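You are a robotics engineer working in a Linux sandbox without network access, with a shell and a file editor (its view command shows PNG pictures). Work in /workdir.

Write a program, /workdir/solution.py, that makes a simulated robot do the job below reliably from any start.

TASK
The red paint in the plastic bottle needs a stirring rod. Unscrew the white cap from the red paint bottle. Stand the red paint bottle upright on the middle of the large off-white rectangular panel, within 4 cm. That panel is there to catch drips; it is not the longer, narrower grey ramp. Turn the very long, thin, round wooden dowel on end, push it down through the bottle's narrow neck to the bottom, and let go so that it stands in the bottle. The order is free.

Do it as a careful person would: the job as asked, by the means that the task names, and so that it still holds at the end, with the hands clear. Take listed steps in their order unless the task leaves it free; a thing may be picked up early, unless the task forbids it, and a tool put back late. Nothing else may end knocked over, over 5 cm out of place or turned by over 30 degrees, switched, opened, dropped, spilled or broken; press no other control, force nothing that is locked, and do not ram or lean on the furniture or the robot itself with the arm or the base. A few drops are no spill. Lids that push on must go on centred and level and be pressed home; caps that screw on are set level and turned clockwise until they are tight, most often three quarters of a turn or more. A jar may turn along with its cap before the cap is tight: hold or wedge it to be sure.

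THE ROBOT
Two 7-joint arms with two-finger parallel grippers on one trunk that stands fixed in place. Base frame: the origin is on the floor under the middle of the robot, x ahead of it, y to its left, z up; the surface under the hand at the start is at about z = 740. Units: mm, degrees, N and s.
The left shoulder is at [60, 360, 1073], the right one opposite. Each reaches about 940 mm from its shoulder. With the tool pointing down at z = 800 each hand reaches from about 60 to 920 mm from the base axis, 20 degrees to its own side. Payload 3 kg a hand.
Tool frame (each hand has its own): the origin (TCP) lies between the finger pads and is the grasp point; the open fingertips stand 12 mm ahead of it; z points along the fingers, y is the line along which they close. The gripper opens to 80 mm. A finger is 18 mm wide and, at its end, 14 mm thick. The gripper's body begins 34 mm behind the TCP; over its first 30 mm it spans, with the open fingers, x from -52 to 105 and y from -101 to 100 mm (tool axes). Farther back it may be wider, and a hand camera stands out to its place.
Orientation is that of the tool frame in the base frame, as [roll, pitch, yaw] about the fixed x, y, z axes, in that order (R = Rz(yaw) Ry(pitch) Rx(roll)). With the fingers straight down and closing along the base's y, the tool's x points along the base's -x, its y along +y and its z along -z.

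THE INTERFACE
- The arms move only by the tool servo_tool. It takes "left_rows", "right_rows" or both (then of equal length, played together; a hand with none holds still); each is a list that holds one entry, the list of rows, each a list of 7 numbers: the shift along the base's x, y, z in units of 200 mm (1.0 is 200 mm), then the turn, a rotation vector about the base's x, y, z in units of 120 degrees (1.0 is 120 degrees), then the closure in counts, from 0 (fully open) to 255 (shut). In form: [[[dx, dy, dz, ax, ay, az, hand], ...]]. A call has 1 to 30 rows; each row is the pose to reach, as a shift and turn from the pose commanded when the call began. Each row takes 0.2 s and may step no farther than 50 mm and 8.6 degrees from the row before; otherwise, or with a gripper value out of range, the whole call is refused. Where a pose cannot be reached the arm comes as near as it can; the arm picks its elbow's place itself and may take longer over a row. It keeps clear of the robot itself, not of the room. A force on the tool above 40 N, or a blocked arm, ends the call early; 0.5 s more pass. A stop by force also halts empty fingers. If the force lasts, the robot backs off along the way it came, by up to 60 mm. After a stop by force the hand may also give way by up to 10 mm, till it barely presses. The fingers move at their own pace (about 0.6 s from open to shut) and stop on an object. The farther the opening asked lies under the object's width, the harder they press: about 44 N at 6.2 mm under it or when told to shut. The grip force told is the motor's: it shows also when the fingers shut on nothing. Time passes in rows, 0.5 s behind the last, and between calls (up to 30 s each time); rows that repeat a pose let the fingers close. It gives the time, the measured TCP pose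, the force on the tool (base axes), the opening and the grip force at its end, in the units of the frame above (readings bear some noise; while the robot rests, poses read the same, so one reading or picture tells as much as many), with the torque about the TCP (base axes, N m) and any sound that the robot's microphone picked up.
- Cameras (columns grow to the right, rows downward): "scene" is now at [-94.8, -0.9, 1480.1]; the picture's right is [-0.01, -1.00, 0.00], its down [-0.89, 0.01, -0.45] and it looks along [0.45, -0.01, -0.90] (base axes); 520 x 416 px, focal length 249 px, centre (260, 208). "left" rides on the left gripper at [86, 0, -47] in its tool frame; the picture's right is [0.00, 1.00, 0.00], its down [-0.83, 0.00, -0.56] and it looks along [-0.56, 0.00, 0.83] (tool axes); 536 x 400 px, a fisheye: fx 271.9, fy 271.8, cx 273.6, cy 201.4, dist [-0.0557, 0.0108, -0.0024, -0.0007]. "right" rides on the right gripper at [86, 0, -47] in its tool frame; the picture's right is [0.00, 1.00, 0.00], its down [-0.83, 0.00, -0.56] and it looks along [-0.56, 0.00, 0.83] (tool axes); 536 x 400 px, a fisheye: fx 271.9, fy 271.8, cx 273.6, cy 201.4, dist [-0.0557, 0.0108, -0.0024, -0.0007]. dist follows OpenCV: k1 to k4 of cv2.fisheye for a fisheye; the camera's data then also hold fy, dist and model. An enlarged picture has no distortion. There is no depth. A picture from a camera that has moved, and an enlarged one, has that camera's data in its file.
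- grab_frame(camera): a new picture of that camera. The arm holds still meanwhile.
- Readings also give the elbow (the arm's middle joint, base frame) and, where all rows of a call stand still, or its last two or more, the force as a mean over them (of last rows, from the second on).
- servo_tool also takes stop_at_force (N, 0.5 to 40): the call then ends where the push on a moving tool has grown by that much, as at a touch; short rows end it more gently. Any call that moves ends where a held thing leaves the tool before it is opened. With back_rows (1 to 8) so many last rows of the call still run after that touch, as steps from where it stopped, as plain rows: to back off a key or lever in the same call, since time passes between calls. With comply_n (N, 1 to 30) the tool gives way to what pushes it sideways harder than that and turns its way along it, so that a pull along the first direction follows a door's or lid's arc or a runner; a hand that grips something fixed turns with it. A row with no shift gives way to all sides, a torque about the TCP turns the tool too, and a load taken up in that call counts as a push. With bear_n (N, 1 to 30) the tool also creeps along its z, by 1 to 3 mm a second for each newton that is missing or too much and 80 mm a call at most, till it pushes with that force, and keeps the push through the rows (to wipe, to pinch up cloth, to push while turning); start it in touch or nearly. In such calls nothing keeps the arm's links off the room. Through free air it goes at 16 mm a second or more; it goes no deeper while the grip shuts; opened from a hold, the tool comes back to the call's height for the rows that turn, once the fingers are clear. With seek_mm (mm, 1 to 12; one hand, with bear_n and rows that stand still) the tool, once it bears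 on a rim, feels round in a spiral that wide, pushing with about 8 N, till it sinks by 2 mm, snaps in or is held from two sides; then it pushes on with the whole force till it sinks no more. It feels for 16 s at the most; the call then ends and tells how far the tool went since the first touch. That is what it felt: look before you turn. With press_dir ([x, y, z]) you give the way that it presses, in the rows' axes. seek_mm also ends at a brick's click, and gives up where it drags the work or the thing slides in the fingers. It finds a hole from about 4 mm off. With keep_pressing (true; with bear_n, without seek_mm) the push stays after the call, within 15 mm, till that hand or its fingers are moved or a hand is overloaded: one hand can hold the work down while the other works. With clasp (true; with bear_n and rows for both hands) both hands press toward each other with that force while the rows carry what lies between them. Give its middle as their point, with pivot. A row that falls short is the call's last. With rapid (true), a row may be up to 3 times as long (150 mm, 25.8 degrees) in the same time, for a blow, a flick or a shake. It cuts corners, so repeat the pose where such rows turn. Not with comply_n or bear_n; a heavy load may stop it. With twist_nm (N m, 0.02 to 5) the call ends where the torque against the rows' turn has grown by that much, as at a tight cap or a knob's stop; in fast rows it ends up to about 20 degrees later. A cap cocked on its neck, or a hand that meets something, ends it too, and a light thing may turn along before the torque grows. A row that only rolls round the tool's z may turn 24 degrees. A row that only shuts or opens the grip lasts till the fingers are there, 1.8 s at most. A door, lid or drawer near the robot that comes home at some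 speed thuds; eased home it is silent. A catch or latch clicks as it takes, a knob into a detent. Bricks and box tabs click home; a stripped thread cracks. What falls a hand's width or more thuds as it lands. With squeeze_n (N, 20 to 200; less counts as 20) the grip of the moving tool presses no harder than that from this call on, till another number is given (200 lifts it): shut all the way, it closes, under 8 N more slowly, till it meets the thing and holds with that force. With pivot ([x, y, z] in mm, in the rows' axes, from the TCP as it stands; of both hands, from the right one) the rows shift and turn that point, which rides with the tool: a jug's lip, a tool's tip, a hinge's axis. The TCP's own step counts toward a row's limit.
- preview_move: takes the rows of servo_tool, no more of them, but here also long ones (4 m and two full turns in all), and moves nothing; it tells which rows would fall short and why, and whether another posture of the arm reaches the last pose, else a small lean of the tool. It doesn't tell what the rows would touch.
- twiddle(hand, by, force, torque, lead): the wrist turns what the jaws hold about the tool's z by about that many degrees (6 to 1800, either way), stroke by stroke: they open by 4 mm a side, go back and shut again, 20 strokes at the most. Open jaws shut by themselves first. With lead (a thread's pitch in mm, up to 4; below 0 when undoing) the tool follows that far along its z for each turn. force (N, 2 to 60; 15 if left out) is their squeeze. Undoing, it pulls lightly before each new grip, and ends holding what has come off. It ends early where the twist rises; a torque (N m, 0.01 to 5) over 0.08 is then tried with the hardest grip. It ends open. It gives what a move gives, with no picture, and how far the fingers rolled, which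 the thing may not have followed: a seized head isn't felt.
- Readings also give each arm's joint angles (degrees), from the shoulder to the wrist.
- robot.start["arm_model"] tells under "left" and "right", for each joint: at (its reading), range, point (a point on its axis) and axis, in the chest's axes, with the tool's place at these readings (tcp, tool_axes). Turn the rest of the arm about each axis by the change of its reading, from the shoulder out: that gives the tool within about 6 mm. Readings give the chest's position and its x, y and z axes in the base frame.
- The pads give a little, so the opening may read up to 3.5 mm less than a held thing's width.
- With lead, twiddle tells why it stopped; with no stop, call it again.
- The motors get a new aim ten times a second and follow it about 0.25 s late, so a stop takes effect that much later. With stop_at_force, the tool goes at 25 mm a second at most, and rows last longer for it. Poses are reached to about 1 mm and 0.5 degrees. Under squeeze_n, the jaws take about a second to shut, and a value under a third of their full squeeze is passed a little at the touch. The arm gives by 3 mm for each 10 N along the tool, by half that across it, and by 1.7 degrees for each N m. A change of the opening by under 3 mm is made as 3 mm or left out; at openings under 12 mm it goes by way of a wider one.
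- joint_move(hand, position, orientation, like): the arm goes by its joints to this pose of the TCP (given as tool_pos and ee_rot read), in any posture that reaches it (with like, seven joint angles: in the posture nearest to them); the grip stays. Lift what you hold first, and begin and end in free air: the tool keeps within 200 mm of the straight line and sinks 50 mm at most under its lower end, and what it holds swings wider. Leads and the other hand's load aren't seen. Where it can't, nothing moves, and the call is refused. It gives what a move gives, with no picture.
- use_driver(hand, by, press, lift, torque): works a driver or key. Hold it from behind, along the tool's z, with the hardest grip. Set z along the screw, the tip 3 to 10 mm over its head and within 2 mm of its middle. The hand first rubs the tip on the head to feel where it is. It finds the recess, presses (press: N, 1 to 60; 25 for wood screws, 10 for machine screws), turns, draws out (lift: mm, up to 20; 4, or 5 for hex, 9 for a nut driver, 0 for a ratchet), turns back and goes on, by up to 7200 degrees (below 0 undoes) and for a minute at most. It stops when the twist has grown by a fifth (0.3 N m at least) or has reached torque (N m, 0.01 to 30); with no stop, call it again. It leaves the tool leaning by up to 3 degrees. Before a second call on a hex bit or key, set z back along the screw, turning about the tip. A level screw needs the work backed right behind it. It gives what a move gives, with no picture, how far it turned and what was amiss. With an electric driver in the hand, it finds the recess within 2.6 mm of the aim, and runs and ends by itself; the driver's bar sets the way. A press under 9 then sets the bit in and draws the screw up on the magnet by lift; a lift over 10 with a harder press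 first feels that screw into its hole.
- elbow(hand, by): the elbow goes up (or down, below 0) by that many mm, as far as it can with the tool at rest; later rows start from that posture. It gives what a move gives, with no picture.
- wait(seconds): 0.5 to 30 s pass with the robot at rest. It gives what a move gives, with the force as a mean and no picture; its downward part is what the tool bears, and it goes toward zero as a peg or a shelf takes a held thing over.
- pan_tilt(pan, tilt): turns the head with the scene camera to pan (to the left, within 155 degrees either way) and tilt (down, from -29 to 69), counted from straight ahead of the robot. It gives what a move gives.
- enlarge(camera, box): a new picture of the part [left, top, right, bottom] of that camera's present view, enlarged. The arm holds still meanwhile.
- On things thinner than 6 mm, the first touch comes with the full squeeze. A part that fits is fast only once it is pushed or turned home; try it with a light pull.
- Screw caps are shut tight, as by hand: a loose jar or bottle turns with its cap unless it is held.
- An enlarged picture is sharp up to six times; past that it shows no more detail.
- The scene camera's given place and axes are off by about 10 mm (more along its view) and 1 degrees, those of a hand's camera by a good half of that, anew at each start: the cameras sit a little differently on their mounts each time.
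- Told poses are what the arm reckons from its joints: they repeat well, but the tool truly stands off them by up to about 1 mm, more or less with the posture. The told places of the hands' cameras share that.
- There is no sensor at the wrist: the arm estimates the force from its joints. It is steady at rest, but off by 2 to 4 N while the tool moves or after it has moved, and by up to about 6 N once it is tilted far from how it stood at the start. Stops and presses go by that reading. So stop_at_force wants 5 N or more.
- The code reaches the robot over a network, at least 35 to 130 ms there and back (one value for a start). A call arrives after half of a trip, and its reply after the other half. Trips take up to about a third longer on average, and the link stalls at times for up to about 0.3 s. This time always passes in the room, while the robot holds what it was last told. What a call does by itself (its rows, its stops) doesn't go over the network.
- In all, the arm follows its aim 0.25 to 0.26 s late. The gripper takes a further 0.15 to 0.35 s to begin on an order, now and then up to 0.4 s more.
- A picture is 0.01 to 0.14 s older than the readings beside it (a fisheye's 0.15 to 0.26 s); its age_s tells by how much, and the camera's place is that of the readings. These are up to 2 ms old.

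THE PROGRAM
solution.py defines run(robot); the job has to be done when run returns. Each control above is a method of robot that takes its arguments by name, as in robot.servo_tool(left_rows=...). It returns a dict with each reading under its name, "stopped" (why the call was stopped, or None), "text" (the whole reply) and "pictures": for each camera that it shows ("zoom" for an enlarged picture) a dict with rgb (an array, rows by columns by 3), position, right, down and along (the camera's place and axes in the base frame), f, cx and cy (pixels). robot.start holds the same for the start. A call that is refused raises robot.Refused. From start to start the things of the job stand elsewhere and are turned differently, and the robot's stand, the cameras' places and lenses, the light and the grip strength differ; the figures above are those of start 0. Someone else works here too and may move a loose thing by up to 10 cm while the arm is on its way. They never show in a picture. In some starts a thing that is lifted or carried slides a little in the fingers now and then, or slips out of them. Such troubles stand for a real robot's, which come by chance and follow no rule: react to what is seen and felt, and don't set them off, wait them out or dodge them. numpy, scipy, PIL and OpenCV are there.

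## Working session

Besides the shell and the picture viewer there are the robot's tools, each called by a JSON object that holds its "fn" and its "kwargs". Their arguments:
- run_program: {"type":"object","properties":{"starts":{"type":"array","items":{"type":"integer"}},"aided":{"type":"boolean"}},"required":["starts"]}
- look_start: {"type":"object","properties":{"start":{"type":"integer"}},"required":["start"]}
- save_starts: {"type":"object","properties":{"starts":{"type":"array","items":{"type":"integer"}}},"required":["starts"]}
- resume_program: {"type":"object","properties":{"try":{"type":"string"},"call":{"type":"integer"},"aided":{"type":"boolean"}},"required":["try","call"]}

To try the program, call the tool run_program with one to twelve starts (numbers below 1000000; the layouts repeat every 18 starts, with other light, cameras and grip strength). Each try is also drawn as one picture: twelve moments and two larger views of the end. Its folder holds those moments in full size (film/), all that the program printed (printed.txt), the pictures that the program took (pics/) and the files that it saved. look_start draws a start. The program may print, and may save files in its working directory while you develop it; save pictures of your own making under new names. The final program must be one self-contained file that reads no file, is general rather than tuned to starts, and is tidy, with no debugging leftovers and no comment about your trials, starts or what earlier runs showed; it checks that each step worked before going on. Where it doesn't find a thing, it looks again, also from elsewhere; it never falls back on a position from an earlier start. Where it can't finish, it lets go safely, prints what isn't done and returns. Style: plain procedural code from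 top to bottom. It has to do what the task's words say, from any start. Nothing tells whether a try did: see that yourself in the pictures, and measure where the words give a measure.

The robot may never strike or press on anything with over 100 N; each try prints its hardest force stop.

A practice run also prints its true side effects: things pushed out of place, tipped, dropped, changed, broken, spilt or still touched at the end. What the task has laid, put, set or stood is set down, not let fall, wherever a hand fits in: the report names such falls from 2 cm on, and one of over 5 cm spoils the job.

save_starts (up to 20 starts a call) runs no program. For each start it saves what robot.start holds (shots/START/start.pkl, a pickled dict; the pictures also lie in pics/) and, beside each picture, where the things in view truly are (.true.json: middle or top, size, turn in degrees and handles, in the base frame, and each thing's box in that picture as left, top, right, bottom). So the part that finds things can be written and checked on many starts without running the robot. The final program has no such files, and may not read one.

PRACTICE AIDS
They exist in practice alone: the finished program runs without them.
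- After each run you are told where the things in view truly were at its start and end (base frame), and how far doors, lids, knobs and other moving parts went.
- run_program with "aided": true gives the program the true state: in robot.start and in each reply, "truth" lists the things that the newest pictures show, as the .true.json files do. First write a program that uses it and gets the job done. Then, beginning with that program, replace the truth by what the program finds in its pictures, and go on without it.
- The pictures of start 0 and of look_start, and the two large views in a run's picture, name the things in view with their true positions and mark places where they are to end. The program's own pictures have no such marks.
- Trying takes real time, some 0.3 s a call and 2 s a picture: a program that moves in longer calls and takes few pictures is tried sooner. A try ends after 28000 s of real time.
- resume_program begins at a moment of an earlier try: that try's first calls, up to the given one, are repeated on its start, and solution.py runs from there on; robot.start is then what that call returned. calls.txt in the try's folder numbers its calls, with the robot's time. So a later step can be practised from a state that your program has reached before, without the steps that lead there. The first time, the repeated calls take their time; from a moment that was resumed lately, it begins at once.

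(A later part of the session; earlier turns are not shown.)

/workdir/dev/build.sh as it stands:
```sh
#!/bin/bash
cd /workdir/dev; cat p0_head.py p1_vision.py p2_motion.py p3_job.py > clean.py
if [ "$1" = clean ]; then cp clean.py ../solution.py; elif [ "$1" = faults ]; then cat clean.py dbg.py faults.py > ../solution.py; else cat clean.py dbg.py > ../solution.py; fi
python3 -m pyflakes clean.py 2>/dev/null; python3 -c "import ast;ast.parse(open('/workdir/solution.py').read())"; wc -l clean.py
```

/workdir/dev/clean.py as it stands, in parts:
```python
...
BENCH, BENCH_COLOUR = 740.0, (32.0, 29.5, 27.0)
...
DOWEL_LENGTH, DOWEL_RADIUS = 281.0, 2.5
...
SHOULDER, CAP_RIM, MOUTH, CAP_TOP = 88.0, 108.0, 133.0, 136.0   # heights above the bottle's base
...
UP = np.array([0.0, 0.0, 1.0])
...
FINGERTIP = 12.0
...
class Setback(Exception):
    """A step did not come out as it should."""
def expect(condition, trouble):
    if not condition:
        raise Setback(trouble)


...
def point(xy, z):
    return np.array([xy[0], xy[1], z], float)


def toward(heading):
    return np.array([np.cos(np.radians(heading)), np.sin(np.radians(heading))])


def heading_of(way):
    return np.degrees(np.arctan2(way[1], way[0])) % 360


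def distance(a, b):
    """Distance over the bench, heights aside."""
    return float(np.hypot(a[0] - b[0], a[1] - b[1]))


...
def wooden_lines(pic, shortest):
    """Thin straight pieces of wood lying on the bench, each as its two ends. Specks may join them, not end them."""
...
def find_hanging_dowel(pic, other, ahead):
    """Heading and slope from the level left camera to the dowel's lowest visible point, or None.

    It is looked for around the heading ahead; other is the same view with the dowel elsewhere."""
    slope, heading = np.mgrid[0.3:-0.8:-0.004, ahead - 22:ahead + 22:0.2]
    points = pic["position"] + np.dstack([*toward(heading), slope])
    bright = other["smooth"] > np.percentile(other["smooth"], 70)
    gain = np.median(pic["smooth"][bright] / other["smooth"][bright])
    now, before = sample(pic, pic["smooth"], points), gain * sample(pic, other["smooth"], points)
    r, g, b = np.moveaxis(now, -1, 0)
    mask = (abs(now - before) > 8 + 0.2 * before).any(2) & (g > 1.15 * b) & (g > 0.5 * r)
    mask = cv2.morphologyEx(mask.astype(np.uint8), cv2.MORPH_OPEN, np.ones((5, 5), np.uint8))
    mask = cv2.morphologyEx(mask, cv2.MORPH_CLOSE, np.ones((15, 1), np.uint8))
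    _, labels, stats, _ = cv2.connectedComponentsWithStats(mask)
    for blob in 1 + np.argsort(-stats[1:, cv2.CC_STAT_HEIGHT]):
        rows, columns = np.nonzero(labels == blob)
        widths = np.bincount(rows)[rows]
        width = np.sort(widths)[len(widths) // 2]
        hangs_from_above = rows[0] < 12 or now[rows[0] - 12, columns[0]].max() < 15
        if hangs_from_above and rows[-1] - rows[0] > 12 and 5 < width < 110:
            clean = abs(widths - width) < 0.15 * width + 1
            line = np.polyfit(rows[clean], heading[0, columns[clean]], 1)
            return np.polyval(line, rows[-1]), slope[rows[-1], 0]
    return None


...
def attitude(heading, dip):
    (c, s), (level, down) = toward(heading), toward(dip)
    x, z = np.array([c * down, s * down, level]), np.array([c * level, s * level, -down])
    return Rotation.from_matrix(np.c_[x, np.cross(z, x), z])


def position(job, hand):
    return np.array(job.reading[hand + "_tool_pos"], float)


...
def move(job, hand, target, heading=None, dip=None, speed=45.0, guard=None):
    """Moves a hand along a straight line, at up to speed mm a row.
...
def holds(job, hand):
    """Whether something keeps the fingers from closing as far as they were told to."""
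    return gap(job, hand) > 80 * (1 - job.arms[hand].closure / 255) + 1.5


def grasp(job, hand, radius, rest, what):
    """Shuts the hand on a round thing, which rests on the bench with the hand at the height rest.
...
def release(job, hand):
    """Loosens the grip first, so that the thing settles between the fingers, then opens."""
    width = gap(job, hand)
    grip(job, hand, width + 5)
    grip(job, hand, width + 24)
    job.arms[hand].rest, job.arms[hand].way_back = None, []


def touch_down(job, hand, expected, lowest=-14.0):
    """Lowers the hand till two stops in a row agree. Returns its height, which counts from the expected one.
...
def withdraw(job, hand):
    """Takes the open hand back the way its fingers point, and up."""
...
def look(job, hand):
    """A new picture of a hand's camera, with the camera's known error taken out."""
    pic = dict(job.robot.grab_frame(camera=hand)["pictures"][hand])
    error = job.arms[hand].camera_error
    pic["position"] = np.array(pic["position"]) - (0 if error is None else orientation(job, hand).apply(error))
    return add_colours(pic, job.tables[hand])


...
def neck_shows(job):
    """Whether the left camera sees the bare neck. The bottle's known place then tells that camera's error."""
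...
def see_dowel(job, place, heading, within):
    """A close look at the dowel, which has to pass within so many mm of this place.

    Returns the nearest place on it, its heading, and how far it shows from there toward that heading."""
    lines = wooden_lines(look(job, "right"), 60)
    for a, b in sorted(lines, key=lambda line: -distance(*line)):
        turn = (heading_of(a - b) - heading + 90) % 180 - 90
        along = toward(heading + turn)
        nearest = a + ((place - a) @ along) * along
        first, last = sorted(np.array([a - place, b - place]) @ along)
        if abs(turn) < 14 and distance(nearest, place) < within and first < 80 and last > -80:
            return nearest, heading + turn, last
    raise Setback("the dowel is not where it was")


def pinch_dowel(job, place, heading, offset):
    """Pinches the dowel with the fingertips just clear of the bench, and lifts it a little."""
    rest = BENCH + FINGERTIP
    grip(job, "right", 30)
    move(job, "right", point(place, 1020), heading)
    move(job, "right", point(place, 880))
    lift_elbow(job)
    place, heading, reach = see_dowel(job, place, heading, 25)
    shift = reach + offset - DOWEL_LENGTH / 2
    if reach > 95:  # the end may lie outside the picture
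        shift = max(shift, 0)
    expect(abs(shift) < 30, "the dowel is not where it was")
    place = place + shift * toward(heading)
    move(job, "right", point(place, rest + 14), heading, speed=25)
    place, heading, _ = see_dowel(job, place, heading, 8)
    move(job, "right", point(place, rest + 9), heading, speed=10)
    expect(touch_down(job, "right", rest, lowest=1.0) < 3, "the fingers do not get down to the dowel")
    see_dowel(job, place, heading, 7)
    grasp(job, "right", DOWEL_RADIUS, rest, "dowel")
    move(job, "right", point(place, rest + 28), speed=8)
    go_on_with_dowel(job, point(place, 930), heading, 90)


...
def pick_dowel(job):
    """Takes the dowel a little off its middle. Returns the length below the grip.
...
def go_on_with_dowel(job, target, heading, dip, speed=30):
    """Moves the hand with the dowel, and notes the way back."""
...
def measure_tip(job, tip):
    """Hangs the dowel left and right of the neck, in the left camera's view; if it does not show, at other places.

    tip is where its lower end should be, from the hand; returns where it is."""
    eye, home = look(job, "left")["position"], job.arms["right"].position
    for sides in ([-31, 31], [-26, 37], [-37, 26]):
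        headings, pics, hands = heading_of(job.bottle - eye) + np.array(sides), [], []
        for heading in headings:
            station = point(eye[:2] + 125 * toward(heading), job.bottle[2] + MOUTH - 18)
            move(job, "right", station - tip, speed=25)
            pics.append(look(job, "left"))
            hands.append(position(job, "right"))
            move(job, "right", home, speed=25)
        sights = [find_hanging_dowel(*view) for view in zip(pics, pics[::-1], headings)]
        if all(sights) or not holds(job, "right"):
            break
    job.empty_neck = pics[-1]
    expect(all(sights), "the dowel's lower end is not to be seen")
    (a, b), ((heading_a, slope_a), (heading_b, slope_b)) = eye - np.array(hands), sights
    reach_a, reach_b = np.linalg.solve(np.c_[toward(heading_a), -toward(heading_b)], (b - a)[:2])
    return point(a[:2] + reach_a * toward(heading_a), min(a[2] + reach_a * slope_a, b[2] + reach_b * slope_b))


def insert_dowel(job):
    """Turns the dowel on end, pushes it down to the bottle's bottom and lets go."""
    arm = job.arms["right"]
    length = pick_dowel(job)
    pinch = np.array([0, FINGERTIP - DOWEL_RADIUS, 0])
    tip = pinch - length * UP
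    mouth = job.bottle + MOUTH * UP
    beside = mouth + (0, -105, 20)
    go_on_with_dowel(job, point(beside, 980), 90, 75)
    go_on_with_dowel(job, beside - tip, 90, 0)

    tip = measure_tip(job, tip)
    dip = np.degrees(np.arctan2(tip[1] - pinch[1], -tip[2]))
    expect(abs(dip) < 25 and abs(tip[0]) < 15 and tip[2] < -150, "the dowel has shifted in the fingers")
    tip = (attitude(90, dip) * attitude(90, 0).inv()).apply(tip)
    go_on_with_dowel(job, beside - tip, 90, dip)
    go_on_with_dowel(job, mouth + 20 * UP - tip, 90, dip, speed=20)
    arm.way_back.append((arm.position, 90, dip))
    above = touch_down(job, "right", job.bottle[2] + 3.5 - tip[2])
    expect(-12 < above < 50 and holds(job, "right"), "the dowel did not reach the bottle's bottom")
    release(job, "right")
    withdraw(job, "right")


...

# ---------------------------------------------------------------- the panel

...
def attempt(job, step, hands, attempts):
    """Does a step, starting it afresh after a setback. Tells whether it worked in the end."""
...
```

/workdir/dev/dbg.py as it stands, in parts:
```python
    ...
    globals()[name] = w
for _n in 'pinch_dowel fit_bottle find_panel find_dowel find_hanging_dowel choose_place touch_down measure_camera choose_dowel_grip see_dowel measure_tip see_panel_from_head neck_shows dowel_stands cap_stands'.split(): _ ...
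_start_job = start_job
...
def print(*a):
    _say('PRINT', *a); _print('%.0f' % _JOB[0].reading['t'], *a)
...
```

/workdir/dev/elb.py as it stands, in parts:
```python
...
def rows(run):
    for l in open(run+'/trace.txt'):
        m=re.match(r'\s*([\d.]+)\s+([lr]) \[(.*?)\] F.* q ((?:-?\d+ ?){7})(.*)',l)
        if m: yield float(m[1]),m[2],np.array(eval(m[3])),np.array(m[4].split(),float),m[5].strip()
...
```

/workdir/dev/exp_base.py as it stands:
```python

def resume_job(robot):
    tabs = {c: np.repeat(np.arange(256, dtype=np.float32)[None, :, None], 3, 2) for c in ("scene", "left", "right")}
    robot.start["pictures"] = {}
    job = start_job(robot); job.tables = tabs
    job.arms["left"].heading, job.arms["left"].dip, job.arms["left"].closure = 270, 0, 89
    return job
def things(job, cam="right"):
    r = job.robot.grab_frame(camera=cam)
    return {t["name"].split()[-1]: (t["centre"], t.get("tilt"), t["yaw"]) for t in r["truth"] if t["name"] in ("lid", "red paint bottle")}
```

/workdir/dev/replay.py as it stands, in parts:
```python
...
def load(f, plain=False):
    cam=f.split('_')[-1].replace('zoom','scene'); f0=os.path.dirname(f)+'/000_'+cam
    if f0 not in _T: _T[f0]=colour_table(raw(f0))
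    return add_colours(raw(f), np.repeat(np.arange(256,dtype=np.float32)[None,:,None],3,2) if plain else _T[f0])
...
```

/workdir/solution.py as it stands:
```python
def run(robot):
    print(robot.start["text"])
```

```bash
cd /workdir; python - <<'E'
def sub(p, old, new):
    s=open(p).read(); assert s.count(old)==1, old; open(p,'w').write(s.replace(old,new))
V='dev/p1_vision.py'; J='dev/p3_job.py'
sub(V,'''    """Heading and slope from the level left camera to the dowel's lowest visible point, or None.
''','''    """Heading and slope from the level left camera to the dowel's lowest visible point, and the angle that its
    thickness takes up; or None.
''')
sub(V,"return np.polyval(line, rows[-1]), slope[rows[-1], 0]","return np.polyval(line, rows[-1]), slope[rows[-1], 0], heading[0, width - 1] - heading[0, 0] + 0.2")
sub(V,"heading[0, width - 1] - heading[0, 0] + 0.2","width * step")
sub(V,"    slope, heading = np.mgrid[0.3:-0.8:-0.004, ahead - 22:ahead + 22:0.2]\n","    step = 0.2\n    slope, heading = np.mgrid[0.3:-0.8:-0.004, ahead - 22:ahead + 22:step]\n")

sub(J,'''    lines = wooden_lines(look(job, "right"), 60)
    for a, b in sorted(lines, key=lambda line: -distance(*line)):
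''','''    lines, pieces = wooden_lines(look(job, "right"), 60), []
    for a, b in sorted(lines, key=lambda line: -distance(*line)):
''')
sub(J,'''            return nearest, heading + turn, last
    raise Setback("the dowel is not where it was")
''','''            pieces.append((nearest, heading + turn, last))
    expect(pieces, "the dowel is not where it was")
    places, headings, reaches = zip(*pieces)
    return places[0], headings[0], max(reaches)
''')
sub(J,"    rest = BENCH + FINGERTIP\n","    rest, top = BENCH + FINGERTIP, DOWEL_LENGTH / 2 - offset\n")
sub(J,'''    shift = reach + offset - DOWEL_LENGTH / 2
    if reach > 95:  # the end may lie outside the picture
        shift = max(shift, 0)
''','''    shift = reach - top
    if reach > 95:  # the end may lie outside the picture
        shift = max(shift, 0)
''')
sub(J,'''    place, heading, _ = see_dowel(job, place, heading, 8)
''','''    place, heading, reach = see_dowel(job, place, heading, 8)
    expect(reach > min(top, 85) - 25, "the dowel has been moved along its length")
''')
sub(J,"(a, b), ((heading_a, slope_a), (heading_b, slope_b)) = eye","(a, b), ((heading_a, slope_a, _), (heading_b, slope_b, _)) = eye")
old=open(J).read()
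i=old.index('def insert_dowel'); j=old.index('# ---------------------------------------------------------------- the panel')
new='''def dowel_in_neck(job, thinnest=0.0):
    """Whether the left camera sees the dowel rise out of the neck.

    thinnest is how thick it has to look at least; one that passes behind the neck looks thinner than it is."""
    if job.empty_neck is None:
        return False
    pic = look(job, "left")
    eye, away = pic["position"], distance(pic["position"], job.bottle)
    sight = find_hanging_dowel(pic, job.empty_neck, heading_of(job.bottle - eye))
    if sight is None:
        return False
    heading, slope, angle = sight
    low = eye + away * point(toward(heading), slope)
    return (distance(low, job.bottle) < 12 and abs(low[2] - job.bottle[2] - MOUTH) < 8
            and away * np.radians(angle) > thinnest)


def insert_dowel(job):
    """Turns the dowel on end, pushes it down to the bottle's bottom and lets go."""
    arm = job.arms["right"]
    length = pick_dowel(job)
    pinch = np.array([0, FINGERTIP - DOWEL_RADIUS, 0])
    tip = pinch - length * UP
    mouth = job.bottle + MOUTH * UP
    beside = mouth + (0, -105, 30)
    go_on_with_dowel(job, point(beside, 980), 90, 75)
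    go_on_with_dowel(job, beside - tip, 90, 0)

    tip = measure_tip(job, tip)
    dip = np.degrees(np.arctan2(tip[1] - pinch[1], -tip[2]))
    expect(abs(dip) < 25 and abs(tip[0]) < 15 and 150 < -tip[2] < length + 45, "the dowel has shifted in the fingers")
    tip = (attitude(90, dip) * attitude(90, 0).inv()).apply(tip)
    go_on_with_dowel(job, beside - tip, 90, dip)
    go_on_with_dowel(job, mouth + 30 * UP - tip, 90, dip, speed=20)
    arm.way_back.append((arm.position, 90, dip))
    move(job, "right", mouth - 25 * UP - tip, speed=3, guard=10)
    expect(dowel_in_neck(job, 1.8 * DOWEL_RADIUS), "the dowel has missed the neck")
    above = touch_down(job, "right", job.bottle[2] + 3.5 - tip[2])
    expect(-12 < above < 50 and holds(job, "right"), "the dowel did not reach the bottle's bottom")
    release(job, "right")
    withdraw(job, "right")


def stand_dowel(job):
    if not dowel_in_neck(job):
        insert_dowel(job)
        expect(dowel_in_neck(job), "the dowel does not stand in the bottle")


'''
open(J,'w').write(old[:i]+new+old[j:])
sub('dev/dbg.py','neck_shows dowel_stands','neck_shows dowel_in_neck')
E
dev/build.sh; awk 'length>120' dev/clean.py; grep -n "dowel_stands" dev/clean.py
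cat > dev/t20.py <<'E'
# replay see_dowel's reach at the low looks of saved runs
import sys, glob, os, json
sys.path.insert(0,'/workdir/dev')
from replay import *
import clean
from multiprocessing import Pool
def one(run):
    out=[]
    for f in sorted(glob.glob(run+'/pics/*_right.png')):
        d=json.load(open(f[:-4]+'.json'))
        if abs(d['position'][2]-812.5)<3 and d['along'][2]<-0.8:
            pic=load(f[:-4]); h=heading_of(-np.array(d['along'])); place=np.array(d['position'][:2])-86*toward(h)
            clean.look=lambda job,hand: pic
            try: out.append((round(clean.see_dowel(None,place,h,22)[2]),f[5:]))
            except Setback: out.append((-999,f[5:]))
    return out
runs=sorted(r for k in ('04','05','06','07','080','083') for r in glob.glob('runs/%s*'%k))
with Pool(8) as p: res=sorted(sum(p.map(one,runs),[]))
print(len(res)); print([r for r in res if r[0]<72]); print([r[0] for r in res if r[0]>=72])
E
python dev/t20.py
```

```text
1109 clean.pymultiprocessing.pool.RemoteTraceback: 
"""
Traceback (most recent call last):
  File "/workdir/dev/t20.py", line 12, in one
    pic=load(f[:-4]); h=heading_of(-np.array(d['along'])); place=np.array(d['position'][:2])-86*toward(h)
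  File "/workdir/dev/replay.py", line 10, in load
    if f0 not in _T: _T[f0]=colour_table(raw(f0))
                                         ~~~^^^^
  File "/workdir/dev/replay.py", line 13, in raw
    d=json.load(open(f+'.json')); d={k:(np.array(v) if isinstance(v,list) else v) for k,v in d.items()}
                ~~~~^^^^^^^^^^^
FileNotFoundError: [Errno 2] No such file or directory: 'runs/043_start10102/pics/000_right.json'
"""

The above exception was the direct cause of the following exception:

Traceback (most recent call last):
  File "/workdir/dev/t20.py", line 18, in <module>
    with Pool(8) as p: res=sorted(sum(p.map(one,runs),[]))
                                      ~~~~~^^^^^^^^^^
FileNotFoundError: [Errno 2] No such file or directory: 'runs/043_start10102/pics/000_right.json'
```

```bash
cd /workdir; sed -i "s/^    out=\[\]/    out=[]\n    if not os.path.exists(run+'\/pics\/000_right.json'): return out/" dev/t20.py; python dev/t20.py
```

```text
178
[(-999, '041_start10077/pics/113_right.png'), (-999, '041_start10102/pics/109_right.png'), (-999, '050_start604/pics/108_right.png'), (-999, '051_start617/pics/110_right.png'), (-999, '055_start808/pics/107_right.png'), (-999, '074_start825/pics/114_right.png'), (-999, '075_start840/pics/109_right.png'), (-999, '075_start846/pics/109_right.png'), (-999, '076_start856/pics/109_right.png'), (-999, '076_start857/pics/109_right.png'), (-999, '079_start846/pics/110_right.png'), (-999, '079_start856/pics/110_right.png'), (-999, '083_start874/pics/110_right.png'), (-1, '083_start879/pics/114_right.png')]
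[77, 78, 79, 79, 80, 81, 82, 82, 82, 83, 83, 83, 83, 83, 83, 83, 83, 84, 84, 84, 84, 84, 84, 85, 85, 85, 85, 85, 85, 85, 86, 86, 86, 86, 87, 87, 87, 87, 87, 87, 87, 87, 87, 87, 88, 88, 88, 88, 88, 88, 88, 88, 88, 88, 88, 88, 88, 89, 89, 89, 89, 89, 89, 89, 89, 89, 89, 90, 90, 90, 90, 90, 90, 90, 90, 90, 90, 90, 90, 91, 91, 91, 91, 91, 91, 91, 91, 91, 91, 91, 91, 91, 91, 91, 91, 91, 92, 92, 92, 92, 92, 92, 92, 92, 92, 92, 92, 92, 93, 93, 93, 93, 93, 93, 93, 93, 94, 94, 94, 94, 94, 94, 94, 95, 95, 95, 95, 95, 95, 95, 95, 96, 96, 96, 96, 96, 96, 96, 96, 96, 96, 97, 97, 97, 97, 98, 98, 98, 98, 98, 98, 98, 98, 98, 98, 98, 98, 98, 98, 98, 99, 99, 99, 99]
```

```bash
cd /workdir; cat > dev/exp_miss.py <<'E'

ERR = [np.zeros(3), np.array([0, -17., 0]), np.array([0, -24., 0]), np.array([17., 0, 0]), np.array([0, 17., 0]), np.zeros(3)][::-1]
def run(robot):
    job = resume_job(robot); job.bottle = np.array([501.1, 39.3, 740]); job.panel = (np.array([464., 434]), 70); job.cap = np.array([475., -70])
    job.dowel = job.dowel_home = [np.array([430., -393]), np.array([570., -150])]
    arm = job.arms["right"]; arm.closure = int(round(255 * (1 - 30 / 80)))
    global move, measure_tip, find_hanging_dowel, pick_dowel
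    m, t, f, p = move, measure_tip, find_hanging_dowel, pick_dowel
    def move(*a, **k):
        try: return m(*a, **k)
        finally:
            hits = [l[:100] for l in job.reading["text"].split("\n") if "leant" in l or "hardest" in l or "heard" in l]
            if hits: print(hits)
            if k.get("guard") == 10: print("  entered", job.reading["right_tool_pos"], job.reading["stopped"])
    def measure_tip(job, tip): r = t(job, tip); print("tip", tip, r.round(1)); return r
    def find_hanging_dowel(pic, *a):
        r = f(pic, *a); print("  sight", r and np.round(r, 2), r and round(np.radians(r[2]) * distance(pic["position"], job.bottle), 2)); return r
    print(neck_shows(job), job.arms["left"].camera_error)
    def pick_dowel(job):
        global pick_dowel
        pick_dowel = p
        grasp(job, "right", DOWEL_RADIUS, 752, "dowel"); place = arm.position[:2]
        move(job, "right", point(place, 780), speed=8); go_on_with_dowel(job, point(place, 930), arm.heading, 90)
        return 190.5
    print(attempt(job, stand_dowel, ("right",), 6))
E
sed 's/    mouth = job.bottle + MOUTH \* UP$/    mouth = job.bottle + MOUTH * UP + ERR.pop()/' dev/clean.py | cat - dev/exp_base.py dev/exp_miss.py > solution.py; grep -c "ERR.pop" solution.py
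```

```text
1
```

{"fn": "resume_program", "kwargs": {"try": "083_start879", "call": 97}}

```text
start 879: the program ran to its end; ended at 617 s after 252 calls; force stops 0; side effects: paint red is still touched; picture: runs/086_start879/film.png
truly, at the start (base frame, mm): red paint bottle middle [630.0, -131.0, 806.0], turned 89.0 degrees; spare floor panel middle [464.0, 434.0, 744.0], turned -110.0 degrees; wooden dowel middle [500.0, -272.0, 742.0], turned -30.0 degrees; lid middle [630.0, -131.0, 862.0], turned 89.0 degrees; near cab door middle [425.0, -595.0, 899.0], turned to 0.0 degrees (shut 0.0, open 80.0)
truly, at the end (base frame, mm): red paint bottle middle [501.0, 40.0, 807.0], turned 89.0 degrees; spare floor panel middle [464.0, 434.0, 744.0], turned -110.0 degrees; wooden dowel middle [500.0, 33.0, 884.0], turned 179.0 degrees; lid middle [480.0, -70.0, 754.0], turned -27.0 degrees; stray screw middle [682.0, -107.0, 742.0], turned -106.0 degrees; model skip middle [730.0, -45.0, 763.0], turned 0.0 degrees; yellow duster middle [823.0, 106.0, 740.0], its own corners [[723.0, 210.0, 741.0], [717.0, 12.0, 741.0], [916.0, 6.0, 742.0], [922.0, 203.0, 741.0]], 100% lying open; model timber middle [810.0, -125.0, 747.0], turned -104.0 degrees; cup of nuts middle [855.0, -35.0, 770.0], turned -90.0 degrees; model timber middle [785.0, -188.0, 747.0], turned -85.0 degrees; paint brush middle [814.0, 241.0, 745.0], turned 5.0 degrees; model timber middle [800.0, -210.0, 747.0], turned -86.0 degrees; spare wheel middle [720.0, -295.0, 751.0], turned -90.0 degrees; paint stirrer middle [841.0, 284.0, 744.0], turned -10.0 degrees
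truly, parts that move: near cab door turns from 0 (shut) to 80 (open) degrees: 0 at the start, 0 to 0 on the way, 0 at the end; far cab door turns from 0 (shut) to 80 (open) degrees: 0 at the start, 0 to 0 on the way, 0 at the end; truck front wheels turns from 0 (shut) to 360 (open) degrees: -0 at the start, -0 to -0 on the way, -0 at the end
True [-6.03283072  5.99939342 -1.1169715 ]
  sight [231.42  -0.8    3.  ] 2.41
  sight [293.57  -0.8    2.8 ] 2.24
tip [   0.     9.5 -190.5] [   0.5    9.9 -256.1]
Setback: the dowel has shifted in the fingers.
  sight None None
  sight [ 2.3077e+02 -2.3000e-01  3.0000e+00] 2.4
  sight [ 2.932e+02 -2.200e-01  2.600e+00] 2.08
tip [   0.     9.5 -190.5] [  -1.    10.5 -185.4]
  entered [501.5, 12.8, 1033.4] None
  sight [ 2.648e+02 -2.600e-01  4.800e+00] 3.85
Setback: the dowel has missed the neck.
  sight None None
  sight [ 2.3152e+02 -2.3000e-01  3.0000e+00] 2.41
  sight [ 2.934e+02 -2.400e-01  2.600e+00] 2.09
tip [   0.     9.5 -190.5] [-1.000e-01  1.020e+01 -1.862e+02]
  entered [501.5, 5.7, 1033.4] None
  sight [ 2.6586e+02 -2.6000e-01  4.6000e+00] 3.68
Setback: the dowel has missed the neck.
  sight None None
  sight [230.8   -0.24   3.  ] 2.41
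  sight [ 2.9292e+02 -2.5000e-01  2.8000e+00] 2.25
tip [   0.     9.5 -190.5] [  -0.7   10.9 -187.3]
  entered [517.9, 29.7, 1035.4] None
  sight [282.07  -0.48   4.6 ] 3.68
Setback: the dowel has missed the neck.
  sight None None
  sight [ 2.312e+02 -2.300e-01  3.000e+00] 2.41
  sight [ 2.9379e+02 -2.4000e-01  2.6000e+00] 2.08
tip [   0.     9.5 -190.5] [   0.7   10.9 -185.8]
  entered [500.4, 46.5, 1033.7] None
  sight [258.29  -0.8   11.  ] 8.83
Setback: the dowel has missed the neck.
  sight None None
  sight [ 2.3173e+02 -2.2000e-01  3.0000e+00] 2.4
  sight [ 2.9393e+02 -2.2000e-01  2.6000e+00] 2.08
tip [   0.     9.5 -190.5] [   1.4    8.9 -184.9]
  entered [499.3, 30.2, 1032.6] None
  sight [261.08  -0.43   7.2 ] 5.76
  sight [262.55  -0.42   6.  ] 4.8
True
```

```bash
cd /workdir
dev/build.sh; cp dev/clean.py dev/final_v13.py
```

```text
1109 clean.py
```

{"fn": "run_program", "kwargs": {"starts": [879,505,10042,10080,10077,10075,10087,10102,10103,10030,10120,837]}}

```text
start 879: the program ran to its end; ended at 286 s after 177 calls; force stops 0; side effects: none; picture: runs/087_start879/film.png
truly, at the start (base frame, mm): red paint bottle middle [630.0, -131.0, 806.0], turned 89.0 degrees; spare floor panel middle [464.0, 434.0, 744.0], turned -110.0 degrees; wooden dowel middle [500.0, -272.0, 742.0], turned -30.0 degrees; lid middle [630.0, -131.0, 862.0], turned 89.0 degrees; near cab door middle [425.0, -595.0, 899.0], turned to 0.0 degrees (shut 0.0, open 80.0)
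truly, at the end (base frame, mm): red paint bottle middle [464.0, 438.0, 814.0], turned 88.0 degrees; spare floor panel middle [464.0, 434.0, 744.0], turned -110.0 degrees; wooden dowel middle [458.0, 439.0, 892.0], turned 178.0 degrees; lid middle [480.0, -70.0, 754.0], turned -28.0 degrees; model skip middle [730.0, -45.0, 763.0], turned 0.0 degrees
truly, parts that move: near cab door turns from 0 (shut) to 80 (open) degrees: 0 at the start, 0 to 0 on the way, 0 at the end; far cab door turns from 0 (shut) to 80 (open) degrees: 0 at the start, 0 to 0 on the way, 0 at the end; truck front wheels turns from 0 (shut) to 360 (open) degrees: -0 at the start, -0 to -0 on the way, -0 at the end
152 Setback: the dowel is not where it was.
286 The open bottle stands on the panel with the dowel in it.
arm contacts: ['elbow call at 170 -> [196.6, -425.9, 1361.9]']

start 505: the program ran to its end; ended at 262 s after 160 calls; force stops 0; side effects: none; picture: runs/087_start505/film.png
truly, at the start (base frame, mm): red paint bottle middle [334.0, -14.0, 806.0], turned 152.0 degrees; spare floor panel middle [465.0, 433.0, 744.0], turned -65.0 degrees; wooden dowel middle [400.0, -222.0, 742.0], turned -30.0 degrees; lid middle [334.0, -14.0, 862.0], turned 152.0 degrees; model skip middle [630.0, 5.0, 763.0], turned 0.0 degrees; paint brush middle [714.0, 291.0, 745.0], turned 5.0 degrees; spare wheel middle [620.0, -245.0, 751.0], turned -90.0 degrees
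truly, at the end (base frame, mm): red paint bottle middle [457.0, 437.0, 814.0], turned 152.0 degrees; spare floor panel middle [465.0, 433.0, 744.0], turned -65.0 degrees; wooden dowel middle [450.0, 437.0, 892.0], turned 180.0 degrees; lid middle [415.0, -72.0, 754.0], turned 39.0 degrees; model skip middle [630.0, 5.0, 763.0], turned 0.0 degrees; model timber middle [685.0, -138.0, 747.0], turned -85.0 degrees; spare wheel middle [620.0, -245.0, 751.0], turned -90.0 degrees; model timber middle [710.0, -75.0, 747.0], turned -104.0 degrees; model timber middle [700.0, -160.0, 747.0], turned -86.0 degrees; cup of nuts middle [755.0, 15.0, 770.0], turned -90.0 degrees
truly, parts that move: near cab door turns from 0 (shut) to 80 (open) degrees: 0 at the start, 0 to 0 on the way, 0 at the end; far cab door turns from 0 (shut) to 80 (open) degrees: 0 at the start, 0 to 0 on the way, 0 at the end; truck front wheels turns from 0 (shut) to 360 (open) degrees: -0 at the start, -0 to -0 on the way, -0 at the end; drill switch turns from 0 (shut) to 24 (open) degrees: -0 at the start, -0 to -0 on the way, -0 at the end
262 The open bottle stands on the panel with the dowel in it.
arm contacts: []

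start 10042: the program ran to its end; ended at 267 s after 174 calls; force stops 0; side effects: none; picture: runs/087_start10042/film.png
truly, at the start (base frame, mm): red paint bottle middle [441.0, 38.0, 806.0], turned 60.0 degrees; spare floor panel middle [475.0, 386.0, 744.0], turned -82.0 degrees; wooden dowel middle [450.0, -222.0, 742.0], turned -30.0 degrees; lid middle [441.0, 38.0, 862.0], turned 60.0 degrees; model skip middle [680.0, 5.0, 763.0], turned 0.0 degrees; spare wheel middle [670.0, -245.0, 751.0], turned -90.0 degrees
truly, at the end (base frame, mm): red paint bottle middle [471.0, 388.0, 814.0], turned 51.0 degrees; spare floor panel middle [475.0, 386.0, 744.0], turned -82.0 degrees; wooden dowel middle [471.0, 394.0, 892.0], turned 176.0 degrees; lid middle [441.0, -43.0, 754.0], turned -61.0 degrees; model skip middle [680.0, 5.0, 763.0], turned 0.0 degrees
truly, parts that move: near cab door turns from 0 (shut) to 80 (open) degrees: 0 at the start, 0 to 0 on the way, 0 at the end; far cab door turns from 0 (shut) to 80 (open) degrees: 0 at the start, 0 to 0 on the way, 0 at the end; truck front wheels turns from 0 (shut) to 360 (open) degrees: -0 at the start, -0 to -0 on the way, -0 at the end
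144 Setback: the dowel is not where it was.
267 The open bottle stands on the panel with the dowel in it.
arm contacts: []

start 10080: the program ran to its end; ended at 254 s after 156 calls; force stops 0; side effects: none; picture: runs/087_start10080/film.png
truly, at the start (base frame, mm): red paint bottle middle [396.0, 56.0, 806.0], turned -92.0 degrees; spare floor panel middle [472.0, 371.0, 744.0], turned -19.0 degrees; wooden dowel middle [450.0, -222.0, 742.0], turned -30.0 degrees; spare wheel middle [670.0, -245.0, 751.0], turned -90.0 degrees; model timber middle [750.0, -160.0, 747.0], turned -86.0 degrees; model timber middle [735.0, -138.0, 747.0], turned -85.0 degrees; model pallet middle [775.0, -255.0, 745.0], turned -99.0 degrees; green battery middle [680.0, -350.0, 750.0], turned -86.0 degrees; lid middle [396.0, 56.0, 862.0], turned -92.0 degrees; model timber middle [760.0, -75.0, 747.0], turned -104.0 degrees; far cab door middle [549.0, -545.0, 899.0], turned to 0.0 degrees (shut 0.0, open 80.0); model skip middle [680.0, 5.0, 763.0], turned 0.0 degrees; blue model drum middle [895.0, -150.0, 771.0], turned -90.0 degrees; model pallet middle [795.0, -375.0, 745.0], turned -69.0 degrees; model pallet middle [875.0, -290.0, 745.0], turned -117.0 degrees; blue model drum middle [908.0, -108.0, 771.0], turned -20.0 degrees
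truly, at the end (base frame, mm): red paint bottle middle [486.0, 380.0, 814.0], turned -92.0 degrees; spare floor panel middle [472.0, 371.0, 744.0], turned -19.0 degrees; wooden dowel middle [480.0, 380.0, 892.0], turned 179.0 degrees; lid middle [460.0, -71.0, 754.0], turned 152.0 degrees; model skip middle [680.0, 5.0, 763.0], turned 0.0 degrees; spare wheel middle [670.0, -245.0, 751.0], turned -90.0 degrees; model timber middle [735.0, -138.0, 747.0], turned -85.0 degrees; model timber middle [760.0, -75.0, 747.0], turned -104.0 degrees; model timber middle [750.0, -160.0, 747.0], turned -86.0 degrees
truly, parts that move: far cab door turns from 0 (shut) to 80 (open) degrees: 0 at the start, 0 to 0 on the way, 0 at the end; near cab door turns from 0 (shut) to 80 (open) degrees: 0 at the start, 0 to 0 on the way, 0 at the end; truck front wheels turns from 0 (shut) to 360 (open) degrees: -0 at the start, -0 to -0 on the way, -0 at the end
254 The open bottle stands on the panel with the dowel in it.
arm contacts: ['elbow call at 142 -> [120.0, -409.9, 1389.8]']

start 10077: the program ran to its end; ended at 257 s after 164 calls; force stops 0; side effects: none; picture: runs/087_start10077/film.png
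truly, at the start (base frame, mm): red paint bottle middle [630.0, -131.0, 806.0], turned 89.0 degrees; spare floor panel middle [464.0, 434.0, 744.0], turned -109.0 degrees; wooden dowel middle [500.0, -272.0, 742.0], turned -30.0 degrees; lid middle [630.0, -131.0, 862.0], turned 89.0 degrees; far cab door middle [599.0, -595.0, 899.0], turned to 0.0 degrees (shut 0.0, open 80.0); near cab door middle [425.0, -595.0, 899.0], turned to 0.0 degrees (shut 0.0, open 80.0)
truly, at the end (base frame, mm): red paint bottle middle [468.0, 440.0, 814.0], turned 88.0 degrees; spare floor panel middle [464.0, 434.0, 744.0], turned -109.0 degrees; wooden dowel middle [467.0, 447.0, 892.0], turned -177.0 degrees; lid middle [481.0, -71.0, 754.0], turned -27.0 degrees; model skip middle [730.0, -45.0, 763.0], turned 0.0 degrees
truly, parts that move: far cab door turns from 0 (shut) to 80 (open) degrees: 0 at the start, 0 to 0 on the way, 0 at the end; near cab door turns from 0 (shut) to 80 (open) degrees: 0 at the start, 0 to 0 on the way, 0 at the end; truck front wheels turns from 0 (shut) to 360 (open) degrees: -0 at the start, -0 to -0 on the way, -0 at the end
257 The open bottle stands on the panel with the dowel in it.
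arm contacts: ['elbow call at 145 -> [143.0, -408.2, 1384.9]']

start 10075: the program ran to its end; ended at 282 s after 175 calls; force stops 0; side effects: none; picture: runs/087_start10075/film.png
truly, at the start (base frame, mm): red paint bottle middle [512.0, 330.0, 806.0], turned -118.0 degrees; spare floor panel middle [479.0, 492.0, 744.0], turned -139.0 degrees; wooden dowel middle [500.0, -172.0, 742.0], turned -30.0 degrees; lid middle [512.0, 330.0, 862.0], turned -118.0 degrees; model skip middle [730.0, 55.0, 763.0], turned 0.0 degrees
truly, at the end (base frame, mm): red paint bottle middle [480.0, 492.0, 814.0], turned -118.0 degrees; spare floor panel middle [479.0, 492.0, 744.0], turned -139.0 degrees; wooden dowel middle [479.0, 499.0, 892.0], turned -173.0 degrees; lid middle [476.0, -68.0, 754.0], turned 127.0 degrees; model skip middle [730.0, 55.0, 763.0], turned 0.0 degrees; spare wheel middle [720.0, -195.0, 751.0], turned -90.0 degrees
truly, parts that move: near cab door turns from 0 (shut) to 80 (open) degrees: 0 at the start, 0 to 0 on the way, 0 at the end; far cab door turns from 0 (shut) to 80 (open) degrees: 0 at the start, 0 to 0 on the way, 0 at the end; truck front wheels turns from 0 (shut) to 360 (open) degrees: -0 at the start, -0 to -0 on the way, -0 at the end
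282 The open bottle stands on the panel with the dowel in it.
arm contacts: []

start 10087: the program ran to its end; ended at 252 s after 162 calls; force stops 0; side effects: none; picture: runs/087_start10087/film.png
truly, at the start (base frame, mm): red paint bottle middle [454.0, 20.0, 806.0], turned -114.0 degrees; spare floor panel middle [496.0, 521.0, 744.0], turned -42.0 degrees; wooden dowel middle [500.0, -172.0, 742.0], turned -30.0 degrees; lid middle [454.0, 20.0, 862.0], turned -114.0 degrees; spare wheel middle [720.0, -195.0, 751.0], turned -90.0 degrees; model timber middle [785.0, -88.0, 747.0], turned -85.0 degrees; model timber middle [800.0, -110.0, 747.0], turned -86.0 degrees; model skip middle [730.0, 55.0, 763.0], turned 0.0 degrees; model timber middle [810.0, -25.0, 747.0], turned -104.0 degrees; model pallet middle [825.0, -205.0, 745.0], turned -99.0 degrees; green battery middle [730.0, -300.0, 750.0], turned -86.0 degrees; cup of nuts middle [855.0, 65.0, 770.0], turned -90.0 degrees; blue model drum middle [945.0, -100.0, 771.0], turned -90.0 degrees; blue model drum middle [958.0, -58.0, 771.0], turned -20.0 degrees; far cab door middle [599.0, -495.0, 899.0], turned to 0.0 degrees (shut 0.0, open 80.0); model pallet middle [845.0, -325.0, 745.0], turned -69.0 degrees
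truly, at the end (base frame, mm): red paint bottle middle [485.0, 513.0, 814.0], turned -114.0 degrees; spare floor panel middle [496.0, 521.0, 744.0], turned -42.0 degrees; wooden dowel middle [485.0, 519.0, 892.0], turned -180.0 degrees; lid middle [479.0, -70.0, 754.0], turned 131.0 degrees; model skip middle [730.0, 55.0, 763.0], turned 0.0 degrees; spare wheel middle [720.0, -195.0, 751.0], turned -90.0 degrees; model timber middle [785.0, -88.0, 747.0], turned -85.0 degrees
truly, parts that move: far cab door turns from 0 (shut) to 80 (open) degrees: 0 at the start, 0 to 0 on the way, 0 at the end; near cab door turns from 0 (shut) to 80 (open) degrees: 0 at the start, 0 to 0 on the way, 0 at the end; truck front wheels turns from 0 (shut) to 360 (open) degrees: -0 at the start, -0 to -0 on the way, -0 at the end
252 The open bottle stands on the panel with the dowel in it.
arm contacts: []

start 10102: the program ran to its end; ended at 242 s after 148 calls; force stops 0; side effects: none; picture: runs/087_start10102/film.png
truly, at the start (base frame, mm): red paint bottle middle [567.0, -95.0, 806.0], turned 23.0 degrees; spare floor panel middle [435.0, 119.0, 744.0], turned -74.0 degrees; wooden dowel middle [450.0, -272.0, 742.0], turned -30.0 degrees; lid middle [567.0, -95.0, 862.0], turned 23.0 degrees; far cab door middle [549.0, -595.0, 899.0], turned to 0.0 degrees (shut 0.0, open 80.0); spare wheel middle [670.0, -295.0, 751.0], turned -90.0 degrees; near cab door middle [375.0, -595.0, 899.0], turned to 0.0 degrees (shut 0.0, open 80.0); green battery middle [680.0, -400.0, 750.0], turned -86.0 degrees; model timber middle [735.0, -188.0, 747.0], turned -85.0 degrees; model timber middle [750.0, -210.0, 747.0], turned -86.0 degrees; model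 truck middle [462.0, -807.0, 885.0], turned -90.0 degrees; model skip middle [680.0, -45.0, 763.0], turned 0.0 degrees; model pallet middle [775.0, -305.0, 745.0], turned -99.0 degrees
truly, at the end (base frame, mm): red paint bottle middle [436.0, 115.0, 814.0], turned 22.0 degrees; spare floor panel middle [435.0, 119.0, 744.0], turned -74.0 degrees; wooden dowel middle [435.0, 122.0, 892.0], turned -178.0 degrees; lid middle [434.0, -177.0, 754.0], turned -93.0 degrees; model skip middle [680.0, -45.0, 763.0], turned 0.0 degrees; spare wheel middle [670.0, -295.0, 751.0], turned -90.0 degrees; model timber middle [735.0, -188.0, 747.0], turned -85.0 degrees; model timber middle [750.0, -210.0, 747.0], turned -86.0 degrees; model timber middle [760.0, -125.0, 747.0], turned -104.0 degrees
truly, parts that move: far cab door turns from 0 (shut) to 80 (open) degrees: 0 at the start, 0 to 0 on the way, 0 at the end; near cab door turns from 0 (shut) to 80 (open) degrees: 0 at the start, 0 to 0 on the way, 0 at the end; truck front wheels turns from 0 (shut) to 360 (open) degrees: -0 at the start, -0 to -0 on the way, -0 at the end
241 The open bottle stands on the panel with the dowel in it.
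arm contacts: []

start 10103: the program ran to its end; ended at 323 s after 203 calls; force stops 0; side effects: none; picture: runs/087_start10103/film.png
truly, at the start (base frame, mm): red paint bottle middle [412.0, 50.0, 806.0], turned 3.0 degrees; spare floor panel middle [476.0, 311.0, 744.0], turned 21.0 degrees; wooden dowel middle [450.0, -222.0, 742.0], turned -30.0 degrees; lid middle [412.0, 50.0, 862.0], turned 3.0 degrees; spare wheel middle [670.0, -245.0, 751.0], turned -90.0 degrees; model timber middle [735.0, -138.0, 747.0], turned -85.0 degrees; model timber middle [750.0, -160.0, 747.0], turned -86.0 degrees; model skip middle [680.0, 5.0, 763.0], turned 0.0 degrees
truly, at the end (base frame, mm): red paint bottle middle [464.0, 315.0, 814.0], turned 4.0 degrees; spare floor panel middle [476.0, 311.0, 744.0], turned 21.0 degrees; wooden dowel middle [464.0, 309.0, 892.0], turned -180.0 degrees; lid middle [458.0, -70.0, 754.0], turned -114.0 degrees; model skip middle [680.0, 5.0, 763.0], turned 0.0 degrees; spare wheel middle [670.0, -245.0, 751.0], turned -90.0 degrees; model timber middle [735.0, -138.0, 747.0], turned -85.0 degrees; model timber middle [760.0, -75.0, 747.0], turned -104.0 degrees; model timber middle [750.0, -160.0, 747.0], turned -86.0 degrees
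truly, parts that move: near cab door turns from 0 (shut) to 80 (open) degrees: 0 at the start, 0 to 0 on the way, 0 at the end; far cab door turns from 0 (shut) to 80 (open) degrees: 0 at the start, 0 to 0 on the way, 0 at the end; truck front wheels turns from 0 (shut) to 360 (open) degrees: -0 at the start, -0 to -0 on the way, -0 at the end
181 Setback: the dowel's lower end is not to be seen.
323 The open bottle stands on the panel with the dowel in it.
arm contacts: []

start 10030: the program ran to its end; ended at 232 s after 147 calls; force stops 0; side effects: none; picture: runs/087_start10030/film.png
truly, at the start (base frame, mm): red paint bottle middle [567.0, -95.0, 806.0], turned 23.0 degrees; spare floor panel middle [435.0, 119.0, 744.0], turned -74.0 degrees; wooden dowel middle [450.0, -272.0, 742.0], turned -30.0 degrees; far cab door middle [549.0, -595.0, 899.0], turned to 0.0 degrees (shut 0.0, open 80.0); lid middle [567.0, -95.0, 862.0], turned 23.0 degrees; near cab door middle [375.0, -595.0, 899.0], turned to 0.0 degrees (shut 0.0, open 80.0); model skip middle [680.0, -45.0, 763.0], turned 0.0 degrees; spare wheel middle [670.0, -295.0, 751.0], turned -90.0 degrees; model truck middle [462.0, -807.0, 885.0], turned -90.0 degrees; yellow duster middle [773.0, 106.0, 740.0], its own corners [[673.0, 210.0, 741.0], [667.0, 12.0, 741.0], [866.0, 6.0, 742.0], [872.0, 203.0, 741.0]], 100% lying open; green battery middle [680.0, -400.0, 750.0], turned -86.0 degrees; cup of nuts middle [805.0, -35.0, 770.0], turned -90.0 degrees; paint brush middle [764.0, 241.0, 745.0], turned 5.0 degrees; truck front wheels middle [462.0, -615.0, 783.0], turned to -0.0 degrees (shut 0.0, open 360.0)
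truly, at the end (base frame, mm): red paint bottle middle [435.0, 101.0, 814.0], turned 22.0 degrees; spare floor panel middle [435.0, 119.0, 744.0], turned -74.0 degrees; wooden dowel middle [435.0, 94.0, 892.0], turned -179.0 degrees; lid middle [425.0, -186.0, 754.0], turned -92.0 degrees; stray screw middle [632.0, -107.0, 742.0], turned -106.0 degrees; spare wheel middle [670.0, -295.0, 751.0], turned -90.0 degrees; model skip middle [680.0, -45.0, 763.0], turned 0.0 degrees; model timber middle [735.0, -188.0, 747.0], turned -85.0 degrees; model timber middle [750.0, -210.0, 747.0], turned -86.0 degrees; model timber middle [760.0, -125.0, 747.0], turned -104.0 degrees; green battery middle [680.0, -400.0, 750.0], turned -86.0 degrees
truly, parts that move: far cab door turns from 0 (shut) to 80 (open) degrees: 0 at the start, 0 to 0 on the way, 0 at the end; near cab door turns from 0 (shut) to 80 (open) degrees: 0 at the start, 0 to 0 on the way, 0 at the end; truck front wheels turns from 0 (shut) to 360 (open) degrees: -0 at the start, -0 to -0 on the way, -0 at the end
232 The open bottle stands on the panel with the dowel in it.
arm contacts: ['elbow call at 135 -> [98.0, -385.0, 1396.0]']

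start 10120: the program ran to its end; ended at 232 s after 150 calls; force stops 0; side effects: none; picture: runs/087_start10120/film.png
truly, at the start (base frame, mm): red paint bottle middle [567.0, -95.0, 806.0], turned 23.0 degrees; spare floor panel middle [435.0, 119.0, 744.0], turned -74.0 degrees; wooden dowel middle [450.0, -272.0, 742.0], turned -30.0 degrees; lid middle [567.0, -95.0, 862.0], turned 23.0 degrees; spare wheel middle [670.0, -295.0, 751.0], turned -90.0 degrees; far cab door middle [549.0, -595.0, 899.0], turned to 0.0 degrees (shut 0.0, open 80.0); green battery middle [680.0, -400.0, 750.0], turned -86.0 degrees; near cab door middle [375.0, -595.0, 899.0], turned to 0.0 degrees (shut 0.0, open 80.0); model timber middle [735.0, -188.0, 747.0], turned -85.0 degrees; model timber middle [750.0, -210.0, 747.0], turned -86.0 degrees; model pallet middle [775.0, -305.0, 745.0], turned -99.0 degrees; model skip middle [680.0, -45.0, 763.0], turned 0.0 degrees; yellow duster middle [773.0, 106.0, 740.0], its own corners [[673.0, 210.0, 741.0], [667.0, 12.0, 741.0], [866.0, 6.0, 742.0], [872.0, 203.0, 741.0]], 100% lying open; model timber middle [760.0, -125.0, 747.0], turned -104.0 degrees; paint brush middle [764.0, 241.0, 745.0], turned 5.0 degrees
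truly, at the end (base frame, mm): red paint bottle middle [430.0, 116.0, 814.0], turned 23.0 degrees; spare floor panel middle [435.0, 119.0, 744.0], turned -74.0 degrees; wooden dowel middle [429.0, 110.0, 892.0], turned 179.0 degrees; lid middle [429.0, -176.0, 754.0], turned -90.0 degrees; stray screw middle [632.0, -107.0, 742.0], turned -106.0 degrees; model skip middle [680.0, -45.0, 763.0], turned 0.0 degrees; spare wheel middle [670.0, -295.0, 751.0], turned -90.0 degrees; model timber middle [735.0, -188.0, 747.0], turned -85.0 degrees; model timber middle [750.0, -210.0, 747.0], turned -86.0 degrees; model timber middle [760.0, -125.0, 747.0], turned -104.0 degrees
truly, parts that move: far cab door turns from 0 (shut) to 80 (open) degrees: 0 at the start, 0 to 0 on the way, 0 at the end; near cab door turns from 0 (shut) to 80 (open) degrees: 0 at the start, 0 to 0 on the way, 0 at the end; truck front wheels turns from 0 (shut) to 360 (open) degrees: -0 at the start, -0 to -0 on the way, -0 at the end
232 The open bottle stands on the panel with the dowel in it.
arm contacts: []

start 837: the program ran to its end; ended at 283 s after 181 calls; force stops 0; side effects: none; picture: runs/087_start837/film.png
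truly, at the start (base frame, mm): red paint bottle middle [415.0, 277.0, 806.0], turned -8.0 degrees; spare floor panel middle [456.0, 525.0, 744.0], turned 139.0 degrees; wooden dowel middle [450.0, -222.0, 742.0], turned -30.0 degrees; lid middle [415.0, 277.0, 862.0], turned -8.0 degrees; model skip middle [680.0, 5.0, 763.0], turned 0.0 degrees
truly, at the end (base frame, mm): red paint bottle middle [461.0, 524.0, 814.0], turned -9.0 degrees; spare floor panel middle [456.0, 525.0, 744.0], turned 139.0 degrees; wooden dowel middle [461.0, 531.0, 892.0], turned -179.0 degrees; lid middle [459.0, -71.0, 754.0], turned -125.0 degrees; model skip middle [680.0, 5.0, 763.0], turned 0.0 degrees; spare wheel middle [670.0, -245.0, 751.0], turned -90.0 degrees; model timber middle [735.0, -138.0, 747.0], turned -85.0 degrees; model timber middle [760.0, -75.0, 747.0], turned -104.0 degrees; model timber middle [750.0, -160.0, 747.0], turned -86.0 degrees
truly, parts that move: near cab door turns from 0 (shut) to 80 (open) degrees: 0 at the start, 0 to 0 on the way, 0 at the end; far cab door turns from 0 (shut) to 80 (open) degrees: 0 at the start, 0 to 0 on the way, 0 at the end; truck front wheels turns from 0 (shut) to 360 (open) degrees: -0 at the start, -0 to -0 on the way, -0 at the end; drill switch turns from 0 (shut) to 24 (open) degrees: -0 at the start, -0 to -0 on the way, -0 at the end
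149 Setback: the dowel has been moved along its length.
283 The open bottle stands on the panel with the dowel in it.
arm contacts: []
```

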